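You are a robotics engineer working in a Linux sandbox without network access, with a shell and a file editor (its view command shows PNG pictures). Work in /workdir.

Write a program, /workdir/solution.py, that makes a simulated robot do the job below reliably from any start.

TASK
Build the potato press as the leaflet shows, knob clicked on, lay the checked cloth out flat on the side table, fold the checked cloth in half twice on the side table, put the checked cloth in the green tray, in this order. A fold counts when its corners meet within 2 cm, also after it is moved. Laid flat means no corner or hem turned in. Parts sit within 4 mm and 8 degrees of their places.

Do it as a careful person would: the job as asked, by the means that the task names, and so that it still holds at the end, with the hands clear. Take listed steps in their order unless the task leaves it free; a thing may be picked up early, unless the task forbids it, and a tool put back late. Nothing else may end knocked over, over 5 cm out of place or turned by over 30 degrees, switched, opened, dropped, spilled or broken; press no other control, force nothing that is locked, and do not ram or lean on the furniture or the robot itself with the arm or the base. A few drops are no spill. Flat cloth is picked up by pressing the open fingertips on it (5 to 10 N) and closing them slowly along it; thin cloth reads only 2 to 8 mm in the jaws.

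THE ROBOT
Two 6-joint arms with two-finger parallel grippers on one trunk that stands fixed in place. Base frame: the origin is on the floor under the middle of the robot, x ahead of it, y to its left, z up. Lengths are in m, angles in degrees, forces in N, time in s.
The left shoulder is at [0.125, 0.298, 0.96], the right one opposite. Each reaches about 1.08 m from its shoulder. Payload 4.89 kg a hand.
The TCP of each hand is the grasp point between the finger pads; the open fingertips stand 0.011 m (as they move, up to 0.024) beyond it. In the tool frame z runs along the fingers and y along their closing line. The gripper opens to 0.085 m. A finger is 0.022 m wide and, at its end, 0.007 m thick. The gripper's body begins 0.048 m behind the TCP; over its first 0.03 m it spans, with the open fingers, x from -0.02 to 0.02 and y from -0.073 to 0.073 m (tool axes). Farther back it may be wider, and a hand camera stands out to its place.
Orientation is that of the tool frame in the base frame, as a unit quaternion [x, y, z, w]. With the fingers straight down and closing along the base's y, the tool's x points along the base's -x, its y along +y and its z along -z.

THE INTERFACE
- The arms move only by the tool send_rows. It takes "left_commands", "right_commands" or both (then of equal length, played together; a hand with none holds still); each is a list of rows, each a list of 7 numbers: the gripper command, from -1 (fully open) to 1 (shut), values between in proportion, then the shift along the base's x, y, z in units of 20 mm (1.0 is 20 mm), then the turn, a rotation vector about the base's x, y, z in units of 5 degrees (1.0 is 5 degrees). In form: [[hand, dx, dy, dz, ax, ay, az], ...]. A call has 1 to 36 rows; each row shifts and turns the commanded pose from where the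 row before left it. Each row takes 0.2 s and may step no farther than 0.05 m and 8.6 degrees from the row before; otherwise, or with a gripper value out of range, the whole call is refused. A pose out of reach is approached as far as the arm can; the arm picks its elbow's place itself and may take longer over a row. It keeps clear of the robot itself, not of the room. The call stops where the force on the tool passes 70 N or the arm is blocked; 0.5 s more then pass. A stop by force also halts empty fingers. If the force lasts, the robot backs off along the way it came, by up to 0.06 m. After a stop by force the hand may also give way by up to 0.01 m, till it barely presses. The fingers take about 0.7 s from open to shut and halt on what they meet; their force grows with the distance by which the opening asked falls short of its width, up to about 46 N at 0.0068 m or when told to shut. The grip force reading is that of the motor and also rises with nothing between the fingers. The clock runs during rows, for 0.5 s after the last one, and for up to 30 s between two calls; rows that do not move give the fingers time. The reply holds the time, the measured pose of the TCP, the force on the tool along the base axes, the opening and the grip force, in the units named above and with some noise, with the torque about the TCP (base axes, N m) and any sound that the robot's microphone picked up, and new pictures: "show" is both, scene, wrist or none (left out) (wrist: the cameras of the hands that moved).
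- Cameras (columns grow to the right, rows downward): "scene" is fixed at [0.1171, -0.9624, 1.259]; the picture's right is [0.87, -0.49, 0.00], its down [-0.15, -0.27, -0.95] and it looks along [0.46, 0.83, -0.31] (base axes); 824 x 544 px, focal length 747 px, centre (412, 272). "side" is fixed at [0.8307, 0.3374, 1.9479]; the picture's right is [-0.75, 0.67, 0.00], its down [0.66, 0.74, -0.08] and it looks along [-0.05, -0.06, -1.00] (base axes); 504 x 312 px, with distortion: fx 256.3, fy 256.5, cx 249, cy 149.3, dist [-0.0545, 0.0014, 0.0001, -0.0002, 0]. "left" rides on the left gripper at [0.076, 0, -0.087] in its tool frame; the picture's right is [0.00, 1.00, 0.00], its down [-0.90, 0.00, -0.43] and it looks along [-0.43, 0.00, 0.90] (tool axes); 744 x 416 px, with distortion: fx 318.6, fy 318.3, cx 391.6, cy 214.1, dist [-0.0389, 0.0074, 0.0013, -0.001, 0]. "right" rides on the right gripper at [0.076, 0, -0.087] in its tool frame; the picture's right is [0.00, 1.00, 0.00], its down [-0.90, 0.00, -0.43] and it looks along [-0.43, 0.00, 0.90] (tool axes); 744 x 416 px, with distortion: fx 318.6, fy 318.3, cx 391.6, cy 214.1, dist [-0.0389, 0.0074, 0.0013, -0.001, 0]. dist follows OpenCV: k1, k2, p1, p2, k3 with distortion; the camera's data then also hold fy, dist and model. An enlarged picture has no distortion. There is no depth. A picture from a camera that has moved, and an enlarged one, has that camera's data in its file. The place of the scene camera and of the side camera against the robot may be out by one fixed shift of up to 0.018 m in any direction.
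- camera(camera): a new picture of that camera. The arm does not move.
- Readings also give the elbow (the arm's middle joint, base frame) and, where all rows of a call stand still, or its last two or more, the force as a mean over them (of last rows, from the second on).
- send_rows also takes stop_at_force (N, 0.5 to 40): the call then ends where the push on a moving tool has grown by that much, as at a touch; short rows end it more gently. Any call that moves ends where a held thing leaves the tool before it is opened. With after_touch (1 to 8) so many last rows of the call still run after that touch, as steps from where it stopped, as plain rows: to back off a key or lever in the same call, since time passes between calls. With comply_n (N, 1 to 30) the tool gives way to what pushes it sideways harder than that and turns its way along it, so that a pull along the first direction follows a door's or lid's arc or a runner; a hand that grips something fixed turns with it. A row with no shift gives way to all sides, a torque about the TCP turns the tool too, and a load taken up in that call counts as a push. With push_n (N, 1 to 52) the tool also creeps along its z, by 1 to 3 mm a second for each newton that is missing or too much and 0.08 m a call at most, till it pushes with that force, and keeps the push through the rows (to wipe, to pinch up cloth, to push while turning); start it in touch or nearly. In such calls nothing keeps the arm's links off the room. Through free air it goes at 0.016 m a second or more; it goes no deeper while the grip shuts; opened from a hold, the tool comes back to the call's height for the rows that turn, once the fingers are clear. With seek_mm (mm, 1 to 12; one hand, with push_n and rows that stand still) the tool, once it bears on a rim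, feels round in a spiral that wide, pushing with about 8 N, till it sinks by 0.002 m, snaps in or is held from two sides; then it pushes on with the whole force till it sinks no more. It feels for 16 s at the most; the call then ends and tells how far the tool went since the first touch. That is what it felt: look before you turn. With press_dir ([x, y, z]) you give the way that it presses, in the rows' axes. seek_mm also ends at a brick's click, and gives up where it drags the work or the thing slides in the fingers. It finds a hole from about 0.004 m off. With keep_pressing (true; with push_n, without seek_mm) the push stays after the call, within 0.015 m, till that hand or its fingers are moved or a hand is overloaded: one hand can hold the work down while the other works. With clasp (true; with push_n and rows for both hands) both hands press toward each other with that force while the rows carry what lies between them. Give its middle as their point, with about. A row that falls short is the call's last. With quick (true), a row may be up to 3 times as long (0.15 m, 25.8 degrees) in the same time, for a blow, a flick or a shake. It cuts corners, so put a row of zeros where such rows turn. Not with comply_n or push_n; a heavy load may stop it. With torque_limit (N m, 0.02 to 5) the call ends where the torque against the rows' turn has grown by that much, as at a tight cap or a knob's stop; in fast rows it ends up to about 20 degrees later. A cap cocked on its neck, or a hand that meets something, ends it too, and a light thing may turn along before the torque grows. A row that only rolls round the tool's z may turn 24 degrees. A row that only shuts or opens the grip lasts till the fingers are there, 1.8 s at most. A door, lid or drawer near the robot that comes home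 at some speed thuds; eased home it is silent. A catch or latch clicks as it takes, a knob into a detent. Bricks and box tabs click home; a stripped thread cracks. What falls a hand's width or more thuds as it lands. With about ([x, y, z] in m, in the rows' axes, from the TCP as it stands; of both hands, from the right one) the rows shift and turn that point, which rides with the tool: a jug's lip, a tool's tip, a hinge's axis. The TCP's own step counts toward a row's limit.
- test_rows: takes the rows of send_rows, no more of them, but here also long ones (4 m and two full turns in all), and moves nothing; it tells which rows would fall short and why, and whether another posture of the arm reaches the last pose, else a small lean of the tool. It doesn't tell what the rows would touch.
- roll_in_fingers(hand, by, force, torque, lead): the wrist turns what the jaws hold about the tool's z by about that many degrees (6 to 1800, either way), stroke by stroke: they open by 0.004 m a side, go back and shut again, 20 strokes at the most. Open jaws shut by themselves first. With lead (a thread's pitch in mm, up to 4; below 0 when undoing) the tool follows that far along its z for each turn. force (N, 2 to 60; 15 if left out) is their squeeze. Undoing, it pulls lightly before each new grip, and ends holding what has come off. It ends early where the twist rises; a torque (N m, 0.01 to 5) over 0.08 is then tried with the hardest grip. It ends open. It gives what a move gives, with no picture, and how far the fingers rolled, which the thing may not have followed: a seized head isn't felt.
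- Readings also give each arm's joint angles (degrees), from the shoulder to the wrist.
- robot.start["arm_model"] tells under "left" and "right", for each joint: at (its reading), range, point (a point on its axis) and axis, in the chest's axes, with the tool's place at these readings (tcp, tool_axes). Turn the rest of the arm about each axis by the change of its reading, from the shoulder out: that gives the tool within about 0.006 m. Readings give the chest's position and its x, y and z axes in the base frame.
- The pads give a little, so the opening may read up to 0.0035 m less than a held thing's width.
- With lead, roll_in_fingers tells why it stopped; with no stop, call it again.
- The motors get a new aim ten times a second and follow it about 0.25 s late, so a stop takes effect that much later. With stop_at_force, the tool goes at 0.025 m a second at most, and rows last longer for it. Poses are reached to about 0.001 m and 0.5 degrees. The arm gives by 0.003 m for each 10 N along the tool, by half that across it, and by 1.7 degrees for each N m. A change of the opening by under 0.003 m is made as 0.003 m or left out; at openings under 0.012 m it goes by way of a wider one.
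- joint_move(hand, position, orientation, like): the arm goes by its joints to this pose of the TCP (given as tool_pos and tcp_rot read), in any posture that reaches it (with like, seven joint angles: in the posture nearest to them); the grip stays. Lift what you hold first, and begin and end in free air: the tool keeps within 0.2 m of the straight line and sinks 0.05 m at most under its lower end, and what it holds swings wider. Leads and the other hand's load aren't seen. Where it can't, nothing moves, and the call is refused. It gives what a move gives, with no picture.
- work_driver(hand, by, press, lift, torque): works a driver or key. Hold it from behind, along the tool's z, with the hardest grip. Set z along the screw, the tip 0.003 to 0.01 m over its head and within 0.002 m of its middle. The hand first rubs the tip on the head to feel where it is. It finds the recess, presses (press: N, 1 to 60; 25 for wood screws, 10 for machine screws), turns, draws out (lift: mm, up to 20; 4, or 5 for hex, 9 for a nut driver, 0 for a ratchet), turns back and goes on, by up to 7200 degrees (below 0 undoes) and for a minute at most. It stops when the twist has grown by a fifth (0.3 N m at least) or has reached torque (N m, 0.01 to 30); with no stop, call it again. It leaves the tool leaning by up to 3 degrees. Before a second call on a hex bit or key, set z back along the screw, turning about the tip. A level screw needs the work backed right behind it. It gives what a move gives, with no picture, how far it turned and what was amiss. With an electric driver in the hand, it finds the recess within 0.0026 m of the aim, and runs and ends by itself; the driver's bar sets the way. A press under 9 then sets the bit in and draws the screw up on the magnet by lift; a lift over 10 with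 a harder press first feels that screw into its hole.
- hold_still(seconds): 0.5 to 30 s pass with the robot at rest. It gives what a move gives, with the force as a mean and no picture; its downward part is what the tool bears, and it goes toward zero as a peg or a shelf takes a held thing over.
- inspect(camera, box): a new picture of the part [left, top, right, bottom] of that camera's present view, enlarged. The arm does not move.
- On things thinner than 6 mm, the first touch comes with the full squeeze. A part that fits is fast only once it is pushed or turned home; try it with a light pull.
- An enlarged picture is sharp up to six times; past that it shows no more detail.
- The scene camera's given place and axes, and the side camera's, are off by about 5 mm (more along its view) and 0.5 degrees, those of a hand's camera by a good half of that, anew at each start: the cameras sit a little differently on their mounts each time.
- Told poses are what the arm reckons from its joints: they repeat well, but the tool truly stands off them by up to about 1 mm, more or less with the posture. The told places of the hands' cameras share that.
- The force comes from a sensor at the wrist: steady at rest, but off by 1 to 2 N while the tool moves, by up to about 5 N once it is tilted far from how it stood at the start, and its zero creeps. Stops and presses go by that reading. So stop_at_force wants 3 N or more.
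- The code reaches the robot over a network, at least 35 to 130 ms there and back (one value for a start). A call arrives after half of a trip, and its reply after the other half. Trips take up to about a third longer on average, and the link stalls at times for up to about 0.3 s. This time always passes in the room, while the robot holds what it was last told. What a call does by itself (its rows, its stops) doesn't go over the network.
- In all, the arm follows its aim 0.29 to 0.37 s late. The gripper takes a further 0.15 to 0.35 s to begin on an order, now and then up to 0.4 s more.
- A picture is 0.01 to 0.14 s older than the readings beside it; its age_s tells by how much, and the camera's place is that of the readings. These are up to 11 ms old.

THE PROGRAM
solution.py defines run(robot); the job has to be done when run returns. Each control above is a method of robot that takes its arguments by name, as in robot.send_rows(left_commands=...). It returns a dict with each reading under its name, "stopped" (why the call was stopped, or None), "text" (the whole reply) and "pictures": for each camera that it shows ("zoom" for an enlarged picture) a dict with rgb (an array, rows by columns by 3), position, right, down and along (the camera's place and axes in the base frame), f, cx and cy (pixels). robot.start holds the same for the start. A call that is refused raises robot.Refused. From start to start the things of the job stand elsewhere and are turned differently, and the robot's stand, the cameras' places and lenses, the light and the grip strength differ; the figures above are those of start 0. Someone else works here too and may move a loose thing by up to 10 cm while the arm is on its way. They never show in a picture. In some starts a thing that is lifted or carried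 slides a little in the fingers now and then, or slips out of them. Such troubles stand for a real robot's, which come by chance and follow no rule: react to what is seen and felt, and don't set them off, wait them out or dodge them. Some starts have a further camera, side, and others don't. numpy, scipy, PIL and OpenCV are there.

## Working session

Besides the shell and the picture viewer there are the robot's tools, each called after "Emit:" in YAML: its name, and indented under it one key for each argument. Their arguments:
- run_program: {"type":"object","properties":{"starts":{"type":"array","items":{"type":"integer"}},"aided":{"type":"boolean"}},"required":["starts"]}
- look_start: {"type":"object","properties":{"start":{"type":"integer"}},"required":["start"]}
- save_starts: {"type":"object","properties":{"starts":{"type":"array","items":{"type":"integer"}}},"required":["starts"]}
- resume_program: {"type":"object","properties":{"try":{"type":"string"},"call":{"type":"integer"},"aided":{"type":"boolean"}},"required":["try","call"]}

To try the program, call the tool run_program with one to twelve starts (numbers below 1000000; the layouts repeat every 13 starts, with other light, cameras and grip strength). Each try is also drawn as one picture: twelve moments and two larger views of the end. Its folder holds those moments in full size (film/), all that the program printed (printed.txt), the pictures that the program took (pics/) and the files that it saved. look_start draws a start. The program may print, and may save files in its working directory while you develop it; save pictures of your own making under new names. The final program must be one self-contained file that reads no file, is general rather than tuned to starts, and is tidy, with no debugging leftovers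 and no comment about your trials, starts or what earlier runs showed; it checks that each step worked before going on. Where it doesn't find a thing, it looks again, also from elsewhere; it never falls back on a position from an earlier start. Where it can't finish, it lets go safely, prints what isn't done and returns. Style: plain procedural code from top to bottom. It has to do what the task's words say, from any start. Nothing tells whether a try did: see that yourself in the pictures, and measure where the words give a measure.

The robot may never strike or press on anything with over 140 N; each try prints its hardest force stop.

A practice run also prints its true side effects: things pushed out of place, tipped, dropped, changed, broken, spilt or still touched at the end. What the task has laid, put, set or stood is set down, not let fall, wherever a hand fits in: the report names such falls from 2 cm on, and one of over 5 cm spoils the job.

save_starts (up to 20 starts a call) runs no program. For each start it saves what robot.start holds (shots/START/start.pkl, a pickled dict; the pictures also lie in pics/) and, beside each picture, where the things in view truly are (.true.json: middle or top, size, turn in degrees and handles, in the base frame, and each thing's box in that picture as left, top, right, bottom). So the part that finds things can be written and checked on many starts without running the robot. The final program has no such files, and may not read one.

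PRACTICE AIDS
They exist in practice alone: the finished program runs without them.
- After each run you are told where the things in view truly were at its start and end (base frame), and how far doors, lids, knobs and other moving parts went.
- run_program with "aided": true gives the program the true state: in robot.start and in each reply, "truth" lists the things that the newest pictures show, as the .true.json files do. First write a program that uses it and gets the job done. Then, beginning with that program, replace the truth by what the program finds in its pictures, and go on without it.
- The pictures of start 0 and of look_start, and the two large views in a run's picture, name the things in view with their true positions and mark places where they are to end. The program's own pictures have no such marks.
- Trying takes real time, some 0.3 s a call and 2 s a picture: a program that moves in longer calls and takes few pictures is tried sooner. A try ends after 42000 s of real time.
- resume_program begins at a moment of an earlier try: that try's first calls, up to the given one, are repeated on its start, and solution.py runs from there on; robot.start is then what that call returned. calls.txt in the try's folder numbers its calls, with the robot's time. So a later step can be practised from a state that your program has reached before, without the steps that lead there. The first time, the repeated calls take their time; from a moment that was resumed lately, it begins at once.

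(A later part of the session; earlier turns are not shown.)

Emit:
run_program:
  starts: [78,90,80,81,82,83,84,85,86,87,88,89]
  aided: true

```text
start 78: the program ran to its end; ended at 313 s after 176 calls; force stops 0; side effects: none; picture: runs/017_start78/film.png
truly, at the start (base frame, m): press beaker middle [0.871, 0.436, 0.777], turned 27.0 degrees; press sieve middle [0.883, 0.665, 0.775], turned -50.0 degrees; press plunger middle [0.741, 0.639, 0.789], turned 76.0 degrees; guide lid middle [0.746, 0.454, 0.751], turned -90.0 degrees; press knob middle [0.671, 0.362, 0.755], turned -75.0 degrees; checked cloth middle [0.858, 0.165, 0.759], its own corners [[0.773, 0.204, 0.749], [0.833, 0.106, 0.741], [0.955, 0.112, 0.741], [0.897, 0.312, 0.741]], 28% lying open; cloth tray top [0.909, -0.182, 0.744], turned -58.0 degrees
truly, at the end (base frame, m): press beaker middle [0.851, 0.549, 0.777], turned 26.0 degrees; press sieve middle [0.852, 0.549, 0.805], turned -86.0 degrees; press plunger middle [0.852, 0.548, 0.822], turned 41.0 degrees; guide lid middle [0.853, 0.548, 0.845], turned -170.0 degrees; press knob middle [0.852, 0.548, 0.873], turned -111.0 degrees; checked cloth middle [0.656, 0.117, 0.744], its own corners [[0.706, 0.216, 0.745], [0.723, 0.188, 0.75], [0.733, 0.202, 0.754], [0.706, 0.211, 0.75]], 27% lying open; side table top [0.895, 0.2, 0.74], turned -90.0 degrees; cloth tray top [0.909, -0.182, 0.744], turned -58.0 degrees
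truly, parts that move: door lever turns from 0 (shut) to 40 (open) degrees: -0 at the start, -0 to -0 on the way, -0 at the end
Not done: an arm fell short of its aim

start 90: the program ran to its end; ended at 391 s after 214 calls; force stops 3, the hardest at 70 N; side effects: none; picture: runs/017_start90/film.png
truly, at the start (base frame, m): press beaker middle [0.874, 0.477, 0.777], turned -55.0 degrees; press sieve middle [0.862, 0.625, 0.775], turned -125.0 degrees; press plunger middle [0.718, 0.646, 0.789], turned -44.0 degrees; guide lid middle [0.717, 0.504, 0.751], turned -90.0 degrees; press knob middle [0.673, 0.352, 0.755], turned 111.0 degrees; checked cloth middle [0.818, 0.135, 0.766], its own corners [[0.751, 0.177, 0.748], [0.785, 0.082, 0.741], [0.913, 0.059, 0.744], [0.792, 0.207, 0.78]], 19% lying open; side table top [0.895, 0.2, 0.74], turned -90.0 degrees; cloth tray top [0.925, -0.111, 0.744], turned -69.0 degrees
truly, at the end (base frame, m): press beaker middle [0.851, 0.61, 0.777], turned -57.0 degrees; press sieve middle [0.852, 0.609, 0.805], turned -176.0 degrees; press plunger middle [0.853, 0.609, 0.822], turned -82.0 degrees; guide lid middle [0.852, 0.608, 0.845], turned -127.0 degrees; press knob middle [0.853, 0.609, 0.873], turned 72.0 degrees; checked cloth middle [0.964, 0.535, 0.754], its own corners [[0.898, 0.431, 0.744], [0.993, 0.383, 0.751], [1.001, 0.525, 0.753], [0.989, 0.7, 0.757]], 24% lying open; side table top [0.895, 0.2, 0.74], turned -90.0 degrees; cloth tray top [0.925, -0.111, 0.744], turned -69.0 degrees
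truly, parts that move: door lever turns from 0 (shut) to 40 (open) degrees: -0 at the start, -0 to -0 on the way, -0 at the end
Not done: stopped in row 9 (left hand): the force on the tool passed its limit at 70 N (the readings are from after the stop); the commanded pose is now the measured one

start 80: the program ran to its end; ended at 340 s after 198 calls; force stops 0; side effects: none; picture: runs/017_start80/film.png
truly, at the start (base frame, m): press beaker middle [0.781, 0.367, 0.777], turned -83.0 degrees; press sieve middle [0.876, 0.505, 0.775], turned -29.0 degrees; press plunger middle [0.739, 0.72, 0.789], turned -128.0 degrees; guide lid middle [0.718, 0.555, 0.751], turned -119.0 degrees; press knob middle [0.642, 0.39, 0.755], turned -62.0 degrees; checked cloth middle [0.922, 0.186, 0.76], its own corners [[0.837, 0.208, 0.761], [0.894, 0.136, 0.741], [1.01, 0.121, 0.741], [0.974, 0.35, 0.741]], 29% lying open; side table top [0.895, 0.2, 0.74], turned -90.0 degrees; cloth tray top [0.865, -0.165, 0.744], turned -71.0 degrees
truly, at the end (base frame, m): press beaker middle [0.78, 0.554, 0.777], turned -81.0 degrees; press sieve middle [0.78, 0.553, 0.805], turned -64.0 degrees; press plunger middle [0.78, 0.552, 0.822], turned -160.0 degrees; guide lid middle [0.78, 0.551, 0.845], turned -156.0 degrees; press knob middle [0.78, 0.552, 0.873], turned -96.0 degrees; checked cloth middle [0.654, 0.112, 0.744], its own corners [[0.715, 0.211, 0.746], [0.74, 0.192, 0.752], [0.745, 0.168, 0.748], [0.722, 0.179, 0.744]], 29% lying open; side table top [0.895, 0.2, 0.74], turned -90.0 degrees; cloth tray top [0.865, -0.165, 0.744], turned -71.0 degrees; green tray middle [0.865, -0.165, 0.752], turned -71.0 degrees
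truly, parts that move: door lever turns from 0 (shut) to 40 (open) degrees: -0 at the start, -0 to -0 on the way, -0 at the end
Not done: an arm fell short of its aim
CRASH py", line 399, in move
    raise Failed("an arm fell short of its aim")
<run_path>.Failed: an arm fell short of its aim

start 81: the program ran to its end; ended at 320 s after 182 calls; force stops 0; side effects: none; picture: runs/017_start81/film.png
truly, at the start (base frame, m): press beaker middle [0.817, 0.53, 0.777], turned 169.0 degrees; press sieve middle [0.876, 0.699, 0.775], turned 37.0 degrees; press plunger middle [0.726, 0.694, 0.789], turned 96.0 degrees; guide lid middle [0.646, 0.539, 0.751], turned -51.0 degrees; press knob middle [0.812, 0.414, 0.755], turned -63.0 degrees; checked cloth middle [0.887, 0.206, 0.762], its own corners [[0.796, 0.22, 0.749], [0.854, 0.148, 0.741], [0.96, 0.128, 0.741], [0.965, 0.355, 0.762]], 29% lying open; side table top [0.895, 0.2, 0.74], turned -90.0 degrees; cloth tray top [0.848, -0.153, 0.744], turned -117.0 degrees; door lever middle [0.489, 0.972, 1.021], turned to -0.0 degrees (shut 0.0, open 40.0); green tray middle [0.848, -0.153, 0.752], turned -117.0 degrees
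truly, at the end (base frame, m): press beaker middle [0.811, 0.572, 0.777], turned 168.0 degrees; press sieve middle [0.812, 0.572, 0.805], turned 32.0 degrees; press plunger middle [0.813, 0.572, 0.822], turned 61.0 degrees; guide lid middle [0.812, 0.572, 0.845], turned -86.0 degrees; press knob middle [0.813, 0.572, 0.873], turned 157.0 degrees; checked cloth middle [0.658, 0.138, 0.744], its own corners [[0.692, 0.218, 0.741], [0.742, 0.211, 0.742], [0.745, 0.212, 0.744], [0.718, 0.227, 0.745]], 27% lying open; side table top [0.895, 0.2, 0.74], turned -90.0 degrees; cloth tray top [0.848, -0.153, 0.744], turned -117.0 degrees; green tray middle [0.848, -0.153, 0.752], turned -117.0 degrees
truly, parts that move: door lever turns from 0 (shut) to 40 (open) degrees: -0 at the start, -0 to -0 on the way, -0 at the end
Not done: an arm fell short of its aim
CRASH py", line 399, in move
    raise Failed("an arm fell short of its aim")
<run_path>.Failed: an arm fell short of its aim

start 82: the program ran to its end; ended at 425 s after 218 calls; force stops 0; side effects: none; picture: runs/017_start82/film.png
truly, at the start (base frame, m): press beaker middle [0.765, 0.409, 0.777], turned 36.0 degrees; press sieve middle [0.895, 0.638, 0.775], turned -49.0 degrees; press plunger middle [0.773, 0.607, 0.789], turned 89.0 degrees; guide lid middle [0.663, 0.624, 0.751], turned -162.0 degrees; press knob middle [0.652, 0.451, 0.755], turned 24.0 degrees; checked cloth middle [0.819, 0.182, 0.76], its own corners [[0.744, 0.226, 0.741], [0.78, 0.135, 0.741], [0.916, 0.113, 0.741], [0.9, 0.333, 0.741]], 31% lying open; side table top [0.895, 0.2, 0.74], turned -90.0 degrees; cloth tray top [0.889, -0.061, 0.744], turned -97.0 degrees
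truly, at the end (base frame, m): press beaker middle [0.782, 0.643, 0.777], turned 36.0 degrees; press sieve middle [0.782, 0.642, 0.805], turned -46.0 degrees; press plunger middle [0.784, 0.643, 0.822], turned 69.0 degrees; guide lid middle [0.783, 0.642, 0.845], turned 164.0 degrees; press knob middle [0.784, 0.643, 0.873], turned -11.0 degrees; checked cloth middle [0.643, 0.193, 0.746], its own corners [[0.704, 0.273, 0.745], [0.722, 0.262, 0.743], [0.738, 0.251, 0.741], [0.718, 0.274, 0.741]], 26% lying open; side table top [0.895, 0.2, 0.74], turned -90.0 degrees; cloth tray top [0.889, -0.061, 0.744], turned -97.0 degrees
truly, parts that move: door lever turns from 0 (shut) to 40 (open) degrees: -0 at the start, -0 to -0 on the way, -0 at the end
Not done: an arm fell short of its aim

start 83: the program ran to its end; ended at 406 s after 212 calls; force stops 0; side effects: none; picture: runs/017_start83/film.png
truly, at the start (base frame, m): press beaker middle [0.765, 0.416, 0.777], turned -2.0 degrees; press sieve middle [0.872, 0.634, 0.775], turned -108.0 degrees; press plunger middle [0.683, 0.685, 0.789], turned -19.0 degrees; guide lid middle [0.737, 0.556, 0.751], turned -87.0 degrees; press knob middle [0.665, 0.354, 0.755], turned -13.0 degrees; checked cloth middle [0.857, 0.148, 0.759], its own corners [[0.764, 0.157, 0.75], [0.812, 0.087, 0.741], [0.938, 0.07, 0.741], [0.903, 0.309, 0.741]], 28% lying open; side table top [0.895, 0.2, 0.74], turned -90.0 degrees; cloth tray top [0.894, -0.114, 0.744], turned -99.0 degrees
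truly, at the end (base frame, m): press beaker middle [0.784, 0.595, 0.777], turned -3.0 degrees; press sieve middle [0.783, 0.594, 0.805], turned -144.0 degrees; press plunger middle [0.783, 0.595, 0.822], turned -55.0 degrees; guide lid middle [0.783, 0.594, 0.845], turned -123.0 degrees; press knob middle [0.783, 0.595, 0.873], turned -109.0 degrees; checked cloth middle [0.782, 0.211, 0.742], its own corners [[0.906, 0.047, 0.77], [0.618, 0.044, 0.741], [0.62, 0.382, 0.741], [0.905, 0.375, 0.747]], 91% lying open; side table top [0.895, 0.2, 0.74], turned -90.0 degrees; cloth tray top [0.894, -0.114, 0.744], turned -99.0 degrees
truly, parts that move: door lever turns from 0 (shut) to 40 (open) degrees: -0 at the start, -0 to -0 on the way, -0 at the end
Not done: the cloth does not come flat

start 84: the program ran to its end; ended at 439 s after 233 calls; force stops 0; side effects: none; picture: runs/017_start84/film.png
truly, at the start (base frame, m): press beaker middle [0.797, 0.457, 0.777], turned -80.0 degrees; press sieve middle [0.877, 0.641, 0.775], turned -85.0 degrees; press plunger middle [0.697, 0.701, 0.789], turned 137.0 degrees; guide lid middle [0.657, 0.551, 0.751], turned -46.0 degrees; press knob middle [0.67, 0.332, 0.755], turned -8.0 degrees; checked cloth middle [0.827, 0.215, 0.76], its own corners [[0.733, 0.242, 0.746], [0.798, 0.165, 0.741], [0.935, 0.163, 0.741], [0.826, 0.347, 0.741]], 27% lying open; side table top [0.895, 0.25, 0.74], turned -90.0 degrees; cloth tray top [0.792, -0.116, 0.744], turned -65.0 degrees; green tray middle [0.792, -0.116, 0.752], turned -65.0 degrees
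truly, at the end (base frame, m): press beaker middle [0.783, 0.609, 0.777], turned -83.0 degrees; press sieve middle [0.783, 0.608, 0.805], turned -122.0 degrees; press plunger middle [0.784, 0.607, 0.822], turned 101.0 degrees; guide lid middle [0.784, 0.606, 0.845], turned -84.0 degrees; press knob middle [0.784, 0.607, 0.873], turned -44.0 degrees; checked cloth middle [0.646, 0.157, 0.742], its own corners [[0.724, 0.245, 0.746], [0.723, 0.221, 0.75], [0.742, 0.205, 0.751], [0.744, 0.221, 0.753]], 28% lying open; side table top [0.895, 0.25, 0.74], turned -90.0 degrees; cloth tray top [0.792, -0.116, 0.744], turned -65.0 degrees; green tray middle [0.792, -0.116, 0.752], turned -65.0 degrees
truly, parts that move: door lever turns from 0 (shut) to 40 (open) degrees: -0 at the start, -0 to -0 on the way, -0 at the end
Not done: an arm fell short of its aim

start 85: the program ran to its end; ended at 362 s after 196 calls; force stops 0; side effects: none; picture: runs/017_start85/film.png
truly, at the start (base frame, m): press beaker middle [0.867, 0.447, 0.777], turned -80.0 degrees; press sieve middle [0.904, 0.587, 0.775], turned -84.0 degrees; press plunger middle [0.789, 0.657, 0.789], turned -11.0 degrees; guide lid middle [0.74, 0.393, 0.751], turned 11.0 degrees; press knob middle [0.656, 0.511, 0.755], turned 64.0 degrees; checked cloth middle [0.847, 0.15, 0.765], its own corners [[0.778, 0.184, 0.741], [0.834, 0.091, 0.741], [0.926, 0.086, 0.741], [0.846, 0.267, 0.764]], 18% lying open; side table top [0.895, 0.2, 0.74], turned -90.0 degrees; cloth tray top [0.826, -0.069, 0.744], turned -104.0 degrees; green tray middle [0.826, -0.069, 0.752], turned -104.0 degrees
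truly, at the end (base frame, m): press beaker middle [0.833, 0.645, 0.777], turned -80.0 degrees; press sieve middle [0.833, 0.645, 0.805], turned -90.0 degrees; press plunger middle [0.835, 0.646, 0.822], turned -47.0 degrees; guide lid middle [0.834, 0.645, 0.845], turned -69.0 degrees; press knob middle [0.835, 0.646, 0.873], turned 29.0 degrees; checked cloth middle [0.652, 0.205, 0.743], its own corners [[0.719, 0.306, 0.743], [0.722, 0.298, 0.75], [0.745, 0.261, 0.748], [0.723, 0.264, 0.764]], 29% lying open; side table top [0.895, 0.2, 0.74], turned -90.0 degrees; cloth tray top [0.826, -0.069, 0.744], turned -104.0 degrees; green tray middle [0.826, -0.069, 0.752], turned -104.0 degrees
truly, parts that move: door lever turns from 0 (shut) to 40 (open) degrees: -0 at the start, -0 to -0 on the way, -0 at the end
Not done: an arm fell short of its aim

start 86: the program ran to its end; ended at 309 s after 173 calls; force stops 0; side effects: none; picture: runs/017_start86/film.png
truly, at the start (base frame, m): press beaker middle [0.9, 0.45, 0.777], turned -45.0 degrees; press sieve middle [0.899, 0.63, 0.775], turned -164.0 degrees; press plunger middle [0.696, 0.642, 0.789], turned 173.0 degrees; guide lid middle [0.69, 0.422, 0.751], turned 70.0 degrees; press knob middle [0.789, 0.468, 0.755], turned 10.0 degrees; checked cloth middle [0.862, 0.168, 0.761], its own corners [[0.777, 0.213, 0.752], [0.827, 0.123, 0.741], [0.923, 0.07, 0.741], [0.964, 0.298, 0.741]], 30% lying open; side table top [0.895, 0.2, 0.74], turned -90.0 degrees; cloth tray top [0.858, -0.165, 0.744], turned -116.0 degrees
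truly, at the end (base frame, m): press beaker middle [0.881, 0.56, 0.777], turned -45.0 degrees; press sieve middle [0.881, 0.56, 0.805], turned 161.0 degrees; press plunger middle [0.883, 0.56, 0.822], turned 138.0 degrees; guide lid middle [0.882, 0.559, 0.845], turned -11.0 degrees; press knob middle [0.883, 0.56, 0.873], turned -40.0 degrees; checked cloth middle [0.65, 0.13, 0.745], its own corners [[0.689, 0.238, 0.741], [0.716, 0.203, 0.751], [0.745, 0.195, 0.741], [0.706, 0.206, 0.743]], 29% lying open; side table top [0.895, 0.2, 0.74], turned -90.0 degrees; cloth tray top [0.858, -0.165, 0.744], turned -116.0 degrees; green tray middle [0.858, -0.165, 0.752], turned -116.0 degrees
Not done: an arm fell short of its aim
CRASH py", line 399, in move
    raise Failed("an arm fell short of its aim")
<run_path>.Failed: an arm fell short of its aim

start 87: the program ran to its end; ended at 305 s after 180 calls; force stops 0; side effects: none; picture: runs/017_start87/film.png
truly, at the start (base frame, m): press beaker middle [0.878, 0.494, 0.777], turned -58.0 degrees; press sieve middle [0.882, 0.663, 0.775], turned -1.0 degrees; press plunger middle [0.745, 0.585, 0.789], turned -90.0 degrees; guide lid middle [0.708, 0.346, 0.751], turned 179.0 degrees; press knob middle [0.666, 0.676, 0.755], turned -113.0 degrees; checked cloth middle [0.828, 0.141, 0.762], its own corners [[0.738, 0.175, 0.748], [0.795, 0.091, 0.741], [0.908, 0.054, 0.741], [0.908, 0.291, 0.741]], 31% lying open; side table top [0.895, 0.2, 0.74], turned -90.0 degrees; cloth tray top [0.839, -0.081, 0.744], turned -94.0 degrees; green tray middle [0.839, -0.081, 0.752], turned -94.0 degrees
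truly, at the end (base frame, m): press beaker middle [0.858, 0.616, 0.777], turned -58.0 degrees; press sieve middle [0.858, 0.614, 0.805], turned -35.0 degrees; press plunger middle [0.859, 0.615, 0.822], turned -170.0 degrees; guide lid middle [0.858, 0.615, 0.845], turned 145.0 degrees; press knob middle [0.859, 0.615, 0.873], turned -147.0 degrees; checked cloth middle [0.817, 0.252, 0.743], its own corners [[0.84, 0.181, 0.749], [0.649, 0.225, 0.744], [0.672, 0.408, 0.741], [0.917, 0.361, 0.742]], 64% lying open; side table top [0.895, 0.2, 0.74], turned -90.0 degrees; cloth tray top [0.85, -0.079, 0.744], turned -94.0 degrees
truly, parts that move: door lever turns from 0 (shut) to 40 (open) degrees: -0 at the start, -0 to -0 on the way, -0 at the end
Not done: an arm fell short of its aim

start 88: the program ran to its end; ended at 135 s after 89 calls; force stops 0; side effects: none; picture: runs/017_start88/film.png
truly, at the start (base frame, m): press beaker middle [0.886, 0.443, 0.777], turned -88.0 degrees; press sieve middle [0.908, 0.598, 0.775], turned -135.0 degrees; press plunger middle [0.776, 0.543, 0.789], turned -99.0 degrees; guide lid middle [0.714, 0.41, 0.751], turned -15.0 degrees; press knob middle [0.66, 0.645, 0.755], turned -79.0 degrees; checked cloth middle [0.907, 0.173, 0.76], its own corners [[0.812, 0.186, 0.741], [0.896, 0.115, 0.741], [1.013, 0.124, 0.741], [0.911, 0.348, 0.741]], 35% lying open; side table top [0.895, 0.2, 0.74], turned -90.0 degrees; cloth tray top [0.891, -0.086, 0.744], turned -99.0 degrees; door lever middle [0.489, 0.972, 1.021], turned to -0.0 degrees (shut 0.0, open 40.0)
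truly, at the end (base frame, m): press beaker middle [0.886, 0.442, 0.777], turned -87.0 degrees; press sieve middle [0.85, 0.53, 0.785], turned 169.0 degrees; press plunger middle [0.773, 0.542, 0.789], turned -99.0 degrees; guide lid middle [0.714, 0.41, 0.751], turned -15.0 degrees; press knob middle [0.66, 0.645, 0.755], turned -79.0 degrees; checked cloth middle [0.907, 0.173, 0.76], its own corners [[0.812, 0.186, 0.741], [0.896, 0.115, 0.741], [1.013, 0.124, 0.741], [0.911, 0.348, 0.741]], 35% lying open; side table top [0.895, 0.2, 0.74], turned -90.0 degrees; cloth tray top [0.891, -0.086, 0.744], turned -99.0 degrees
truly, parts that move: door lever turns from 0 (shut) to 40 (open) degrees: -0 at the start, -0 to -0 on the way, -0 at the end
Not done: the sieve is not where it was

start 89: the program ran to its end; ended at 342 s after 188 calls; force stops 0; side effects: none; picture: runs/017_start89/film.png
truly, at the start (base frame, m): press beaker middle [0.678, 0.304, 0.777], turned 115.0 degrees; press sieve middle [0.896, 0.579, 0.775], turned 109.0 degrees; press plunger middle [0.685, 0.686, 0.789], turned -166.0 degrees; guide lid middle [0.745, 0.504, 0.751], turned -92.0 degrees; press knob middle [0.765, 0.403, 0.755], turned -91.0 degrees; checked cloth middle [0.868, 0.136, 0.762], its own corners [[0.776, 0.176, 0.741], [0.844, 0.078, 0.741], [0.947, 0.069, 0.741], [0.885, 0.293, 0.741]], 30% lying open; side table top [0.895, 0.2, 0.74], turned -90.0 degrees; cloth tray top [0.838, -0.102, 0.744], turned -120.0 degrees; door lever middle [0.489, 0.972, 1.021], turned to -0.0 degrees (shut 0.0, open 40.0)
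truly, at the end (base frame, m): press beaker middle [0.735, 0.626, 0.777], turned 115.0 degrees; press sieve middle [0.735, 0.625, 0.805], turned 74.0 degrees; press plunger middle [0.736, 0.624, 0.822], turned 158.0 degrees; guide lid middle [0.736, 0.624, 0.845], turned -113.0 degrees; press knob middle [0.736, 0.624, 0.873], turned -88.0 degrees; checked cloth middle [0.654, 0.189, 0.746], its own corners [[0.702, 0.286, 0.742], [0.737, 0.259, 0.743], [0.739, 0.267, 0.744], [0.69, 0.292, 0.741]], 28% lying open; side table top [0.895, 0.2, 0.74], turned -90.0 degrees; cloth tray top [0.838, -0.102, 0.744], turned -120.0 degrees; green tray middle [0.838, -0.102, 0.752], turned -120.0 degrees
truly, parts that move: door lever turns from 0 (shut) to 40 (open) degrees: -0 at the start, -0 to -0 on the way, -0 at the end
Not done: an arm fell short of its aim
```

```bash
cd /workdir && ls runs | tail -30 && wc -l src/*.py
```

```text
014_start72
014_start73
014_start74
014_start75
014_start76
015_start1
016_start1
016_start14
016_start16
016_start27
016_start29
016_start3
016_start40
016_start42
016_start53
016_start55
016_start66
016_start68
017_start78
017_start80
017_start81
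017_start82
017_start83
017_start84
017_start85
017_start86
017_start87
017_start88
017_start89
017_start90
   77 src/10_head.py
  131 src/20_vision.py
   89 src/25_flat_vision.py
  163 src/30_arms.py
  223 src/40_press.py
  324 src/50_cloth.py
   21 src/60_run.py
 1028 total
```

```bash
cd /workdir && cat src/10_head.py src/20_vision.py src/25_flat_vision.py
```

```text
"""Build the potato press, spread the checked cloth, fold it twice and lay it in the green tray.

Lengths are in metres and angles in degrees, in the base frame. Poses are poses of the fingertips.
"""
import cv2
import numpy as np
from scipy.optimize import least_squares
from scipy.spatial.transform import Rotation

HANDS = ("left", "right")
SIDE = {"left": 1, "right": -1}
ARM_BASE = {"left": np.array([0.06, 0.42, 0.96]), "right": np.array([0.06, -0.42, 0.96])}
FINGERS_DOWN = Rotation.from_quat([0, 1, 0, 0])
TIP = 0.024            # how far the shut fingertips stand beyond the TCP
OPEN = 0.085           # widest opening of the fingers
TABLE = 0.74           # height of the side table
CLOTH = 0.333          # side of the cloth
TRAY = 0.225           # outer side of the tray
RIM = 0.025            # height of the tray's rim
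FLOOR = TABLE + 0.004  # height of the tray's floor

# How the round things look from above. rings: (height, radius) of the circles that make the outline;
# patch: radii between which the colour is taken; colour: see colours(); edge: weights of red, green
# and blue under which the thing is brighter than what lies round it; least: the likeness it must have.
PALE, DARK, RED, BRIGHT = (-1, 0, 1), (-1, 0, 0), (1, -1, 0), (0, 1, 0)
LOOKS = {
    "beaker": dict(rings=[(0.075, 0.0427)], patch=(0, 0.038), colour=(0.42, 0.18, -0.2), edge=PALE, least=0.4),
    "sieve": dict(rings=[(0.046, 0.047), (0.07, 0.0405)], patch=(0, 0.038), colour=(0.6, 0.22, -0.5), edge=PALE, least=0.45),
    "plunger": dict(rings=[(0.009, 0.036), (0.0, 0.036)], patch=(0.012, 0.031), colour=(0.55, 0.19, -1.2), edge=DARK, least=0.58),
    "lid": dict(rings=[(0.009, 0.043)], patch=(0.022, 0.04), colour=(0.62, 0.23, 0.45), edge=PALE, least=0.55),
    "knob": dict(rings=[(0.026, 0.02)], patch=(0, 0.015), colour=(-0.7, -0.9, -0.9), edge=RED, least=0.62),
    "filled sieve": dict(rings=[(0.046, 0.047), (0.07, 0.0405)], patch=(0, 0.038), colour=(0.46, 0.15, -1.75), edge=PALE, least=0.45),
    "pin": dict(rings=[(0.098, 0.005)], edge=BRIGHT),
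}

# The parts in the leaflet's order. top, grip: heights of its top and of the fingertips on it; opening,
# width: of the fingers before and after they shut; rise: how much higher it sits in the press than on
# the table; onto: what the press looks like before, with the rise and the top of that.
PARTS = {
    "sieve": dict(top=0.07, grip=0.042, opening=0.085, width=0.0805, rise=0.03, onto=("beaker", 0.0, 0.075)),
    "plunger": dict(top=0.098, grip=0.06, opening=0.04, width=0.0177, rise=0.033, onto=("sieve", 0.03, 0.1)),
    "lid": dict(top=0.022, grip=0.0115, opening=0.05, width=0.0347, rise=0.094, onto=("filled sieve", 0.03, 0.131)),
    "knob": dict(top=0.03, grip=0.008, opening=0.058, width=0.0397, rise=0.119, onto=("lid", 0.094, 0.131)),
}
ABOVE_PRESS = TABLE + 0.165  # the fingertips pass over everything at this height
ROUNDS = 16                  # how often the cloth is taken up at most to get it flat
LOOKOUTS = ((0.73, 0.5), (0.76, 0.15), (0.84, 0.62), (0.76, -0.1), (0.9, 0.35))

state = {}


class Failed(Exception):
    """A step did not work."""


# ---------------------------------------------------------------- geometry

def unit(v):
    return np.asarray(v, float) / np.linalg.norm(v)


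def heading(v):
    return float(np.degrees(np.arctan2(v[1], v[0])))


def along(angle):
    return np.stack([np.cos(np.radians(angle)), np.sin(np.radians(angle))], -1)


def wrap(angle, period=360):
    return (angle + period / 2) % period - period / 2


def distance(a, b):
    return float(np.linalg.norm(np.subtract(a, b)))


# ---------------------------------------------------------------- pictures

def remounted(picture, error):
    """The picture with its camera shifted and turned by the error of its mount, in its own axes."""
    axes = np.array([picture["right"], picture["down"], picture["along"]], float).T
    right, down, ahead = (axes @ Rotation.from_rotvec(error[3:]).as_matrix()).T
    return dict(picture, position=picture["position"] + axes @ error[:3], right=right, down=down, along=ahead)


def project(picture, xy, z):
    """Pixels at which points at height z show."""
    xy = np.asarray(xy, float)
    ray = np.concatenate([xy, np.full_like(xy[..., :1], z)], -1) - picture["position"]
    depth = np.maximum(ray @ picture["along"], 1e-3)
    x, y = ray @ picture["right"] / depth, ray @ picture["down"] / depth
    k1, k2, p1, p2, _ = picture.get("dist", (0, 0, 0, 0, 0))
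    r2 = np.minimum(x * x + y * y, 3.0)
    gain = 1 + k1 * r2 + k2 * r2 * r2
    x, y = x * gain + 2 * p1 * x * y + p2 * (r2 + 2 * x * x), y * gain + p1 * (r2 + 2 * y * y) + 2 * p2 * x * y
    return np.stack([x * picture["f"] + picture["cx"], y * picture.get("fy", picture["f"]) + picture["cy"]], -1)


def unproject(picture, pixels, z):
    """Where pixels of an enlarged picture lie at height z."""
    x, y = ((pixels - [picture["cx"], picture["cy"]]) / picture["f"]).T
    ray = np.outer(x, picture["right"]) + np.outer(y, picture["down"]) + picture["along"]
    return picture["position"][:2] + ray[:, :2] * ((z - picture["position"][2]) / ray[:, 2:])


def sample(picture, xy, z):
    """Colours of a grid of points at height z; NaN where the picture does not show them."""
    pixels = project(picture, xy, z).astype(np.float32)
    rgb = np.asarray(picture["rgb"], np.float32)
    return cv2.remap(rgb, pixels[..., 0], pixels[..., 1], cv2.INTER_LINEAR, borderValue=(np.nan,) * 3)


def grid(middle, half, step):
    """Points of a square in the base's x (rows) and y (columns)."""
    offsets = np.arange(-half, half, step)
    return np.stack(np.meshgrid(middle[0] + offsets, middle[1] + offsets, indexing="ij"), -1)


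def wood_colour(picture):
    """Colour of the table top in this picture: that of its most common orange."""
    rgb = cv2.blur(np.asarray(picture["rgb"], np.float32), (5, 5))[::4, ::4].reshape(-1, 3) + 2
    blue, green = np.log(rgb[:, 2] / rgb[:, 0]), np.log(rgb[:, 1] / rgb[:, 0])
    orange = (blue < -0.55) & (green > -0.6) & (green < -0.1) & (rgb[:, 0] > 0.4 * np.percentile(rgb[:, 0], 95))
    if orange.sum() < 50:
        return np.median(rgb, 0)
    orange &= blue < np.percentile(blue[orange], 25) + 0.2
    return np.median(rgb[orange], 0)


def colours(picture, xy, z):
    """Blue over red, green over red and brightness, as logarithms against the table top."""
    rgb = (cv2.GaussianBlur(sample(picture, xy, z), (0, 0), 0.8) + 2) / wood_colour(picture)
    logs = np.log(rgb)
    return np.stack([logs[..., 2] - logs[..., 0], logs[..., 1] - logs[..., 0], logs[..., 1]], -1)


def ring_mean(values, inner, outer, step):
    offsets = np.arange(-int(outer / step), int(outer / step) + 1) * step
    radius = np.hypot(*np.meshgrid(offsets, offsets))
    kernel = ((radius >= inner) & (radius <= outer)).astype(np.float32)
    return cv2.filter2D(values.astype(np.float32), -1, kernel / kernel.sum(), borderType=cv2.BORDER_CONSTANT)


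def spot(picture, name, rise=0.0, near=None, avoid=()):
    """The place that looks most like a round thing, but for those to avoid, and how much so (0 to 1)."""
    look, step = LOOKS[name], 0.002
    height, radius = look["rings"][0]
    xy = grid(picture["position"][:2] + 0.15 * picture["along"][:2], 0.45, step) if near is None else grid(near, 0.19, step)
    seen = np.nan_to_num(colours(picture, xy, TABLE + rise + height))
    own = seen[..., 1] < -0.4 if name == "knob" else seen[..., 0] > 0.2
    filled = ring_mean(own, *look["patch"], step)
    free = 1 - ring_mean(own, radius + 0.003, radius + 0.009, step)
    spread = (0.6, 0.4, 0.8) if name == "knob" else (0.2, 0.15, 0.4)
    off = (ring_mean(seen, *look["patch"], step) - look["colour"]) / spread
    wood = (np.abs(colours(picture, xy, TABLE)[..., :2]) < (0.25, 0.15)).all(-1)
    on_table = np.clip(ring_mean(wood, radius + 0.006, radius + 0.03, step) * (2.5 + 25 * rise), 0, 1)
    score = filled ** 2 * free * on_table * np.exp(-0.5 * (off ** 2).sum(-1))
    for place in avoid:
        score[np.linalg.norm(xy - place, axis=-1) < 0.05] = 0
    best = np.unravel_index(np.argmax(score), score.shape)
    return xy[best], float(score[best])


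def outline(picture, name, middle, rise=0.0, search=0.012):
    """Fit a round thing's outline. Gives its middle, the share of the outline found, and its pixels."""
    look = LOOKS[name]
    eye = picture["position"]
    z = TABLE + rise + look["rings"][0][0]
    scales = np.array([(eye[2] - z) / (eye[2] - TABLE - rise - height) for height, _ in look["rings"]])
    radii = scales * [radius for _, radius in look["rings"]]
    normals = along(np.arange(0, 360, 4.0))
    weights = np.array(look["edge"]) / wood_colour(picture)
    middle = np.array(middle, float)
    for reach in (search, search / 2, search / 5):
        middles = eye[:2] + np.outer(scales, middle - eye[:2])
        outermost = np.argmax(normals @ middles.T + radii, 1)
        points = middles[outermost] + radii[outermost, None] * normals
        steps = np.arange(-reach - 0.001, reach + 0.001, 0.0002)
        profiles = sample(picture, points[:, None] + steps[:, None] * normals[:, None], z) @ weights
        fall = -np.gradient(cv2.GaussianBlur(profiles, (0, 0), sigmaX=2.5, sigmaY=0.6), axis=1)
        fall = np.nan_to_num(fall)[:, 5:-5]
        offsets, strength = steps[5:-5][np.argmax(fall, 1)], fall.max(1)
        usable = strength > max(0.0015, 0.15 * np.percentile(strength, 80))
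        if usable.sum() < 15:
            return middle, 0.0, None
        fit = least_squares(lambda v: np.append((normals @ v[:2] + v[2] - offsets)[usable], 1.5 * v[2]),
                            np.zeros(3), loss="soft_l1" if reach == search else "cauchy", f_scale=reach / 8).x
        middle += fit[:2]
    good = usable & (np.abs(normals @ fit[:2] + fit[2] - offsets) < 0.0008)
    if abs(fit[2]) > 0.002:
        return middle, 0.0, None
    return middle, float(good.mean()), project(picture, (points + offsets[:, None] * normals)[good], z)


def mount_error(views, middle):
    """The error of the camera's mount under which all views of the lid agree, and what misfit stays."""
    height, radius = LOOKS["lid"]["rings"][0]

    def misfit(v):
        rims = [unproject(remounted(picture, v[:6]), pixels, TABLE + height) for picture, pixels in views]
        return np.concatenate([np.linalg.norm(rim - v[6:8], axis=1) - radius - v[8] for rim in rims])

    prior = np.array([0.4, 0.4, 0.4, 0.2, 0.2, 0.2, 0, 0, 3])
    fit = least_squares(lambda v: np.append(misfit(v), prior * v), [0, 0, 0, 0, 0, 0, *middle, 0], x_scale=0.001).x
    return fit[:6], float(np.sqrt(np.mean(misfit(fit) ** 2)))


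def green(seen):
    return seen[..., 1] - 0.5 * seen[..., 0] > 0.22


def largest_patch(mask, xy, weights):
    """Outline and filled mask of the connected patch that holds the most weight."""
    mask = cv2.morphologyEx(mask.astype(np.uint8), cv2.MORPH_OPEN, np.ones((3, 3), np.uint8))
    count, labels = cv2.connectedComponents(mask)
    totals = np.bincount(labels.ravel(), weights.ravel(), count)[1:]
    if not totals.any():
        return np.zeros((0, 2)), np.zeros_like(mask)
    contours, _ = cv2.findContours(np.uint8(labels == 1 + np.argmax(totals)), cv2.RETR_EXTERNAL, cv2.CHAIN_APPROX_NONE)
    columns, rows = contours[0][:, 0].T
    return xy[rows, columns], cv2.drawContours(np.zeros_like(mask), contours, 0, 1, -1)


def front_edge(picture):
    """The x of the table's front edge: where the wood begins, seen from the robot."""
    xy = grid(picture["position"][:2], 0.2, 0.001)
    tints = colours(picture, xy, TABLE)[..., 0]
    shown = np.isfinite(tints).any(1)
    tint, x = np.nanmedian(tints[shown], axis=1), xy[shown, 0, 0]
    first = np.argmax(np.convolve(tint < 0.2, np.ones(12), "valid") == 12)
    if first < 6:
        return None
    near = slice(first - 6, first + 7)
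    return float(x[near][np.argmin(np.gradient(tint[near]))])


def tray_in(picture):
    """The tray's middle and the heading of its sides, or None."""
    xy = grid(picture["position"][:2] + 0.15 * picture["along"][:2], 0.4, 0.002)
    mask = green(np.nan_to_num(colours(picture, xy, TABLE + RIM)))
    rim, _ = largest_patch(mask, xy, mask)
    if len(rim) < 100:
        return None
    middle, sides, angle = cv2.minAreaRect(rim.astype(np.float32))
    return (np.array(middle), angle) if np.abs(np.subtract(sides, TRAY)).max() < 0.02 else None


def cloth_in(picture, z=TABLE + 0.002):
    """The cloth's outline over the table, its area, and how much of a small disc it covers at each point.

    That share is a half along a straight hem and a quarter at a square corner.
    """
    step = 0.001
    xy = grid(picture["position"][:2] + 0.1 * picture["along"][:2], 0.36, step)
    seen = np.nan_to_num(colours(picture, xy, z))
    woven = (seen[..., 0] > 0.3) & ~green(seen) & (xy[..., 0] > state["edge"])
    checks = cv2.erode(np.uint8(woven & (seen[..., 0] > 1.05)), np.ones((3, 3), np.uint8))
    woven &= cv2.distanceTransform(1 - checks, cv2.DIST_L2, 3) < 0.055 / step
    hem, filled = largest_patch(woven, xy, checks)
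    rows, columns = np.round((hem - xy[0, 0]) / step).astype(int).T
    return dict(hem=hem, cover=ring_mean(filled, 0, 0.018, step)[rows, columns], area=filled.sum() * step ** 2,
                middle=xy[filled > 0].mean(0) if len(hem) else None)


def outmost_tip(cloth, toward, away_from=None):
    """The pointed part of the cloth's outline that sticks out farthest toward a heading."""
    score = cloth["hem"] @ along(toward) - 0.6 * np.maximum(cloth["cover"] - 0.34, 0)
    if away_from is not None:
        score[np.linalg.norm(cloth["hem"] - away_from, axis=1) < 0.06] = -np.inf
    near = np.linalg.norm(cloth["hem"] - cloth["hem"][np.argmax(score)], axis=1) < 0.008
    return cloth["hem"][near][np.argmin(cloth["cover"][near])]


def corners_of(cloth):
    """Corners of the four straight lines that fit the outline: near right, near left, far left, far right."""
    middle, _, angle = cv2.minAreaRect(cloth["hem"].astype(np.float32))
    lines = []
    for bearing in wrap(angle, 90) + np.array([-90, 180, 90, 0]):
        out, sideways = (cloth["hem"] - middle) @ along(bearing), (cloth["hem"] - middle) @ along(bearing + 90)
        on_side = (out > 0) & (np.abs(sideways) < 0.8 * np.abs(sideways).max())
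        slope, offset = np.polyfit(sideways[on_side], out[on_side], 1)
        lines.append(np.append(along(bearing) - slope * along(bearing + 90), -offset))
    crossings = np.cross(lines, np.roll(lines, -1, axis=0))
    return middle + crossings[:, :2] / crossings[:, 2:]


def sides_of(corners):
    """Lengths of the near, left, far and right side."""
    return np.linalg.norm(corners - np.roll(corners, -1, axis=0), axis=1)


def corner_gaps(cloth, corners):
    """How far the outline falls short of each corner."""
    return np.linalg.norm(cloth["hem"][:, None] - corners, axis=2).min(0)
```

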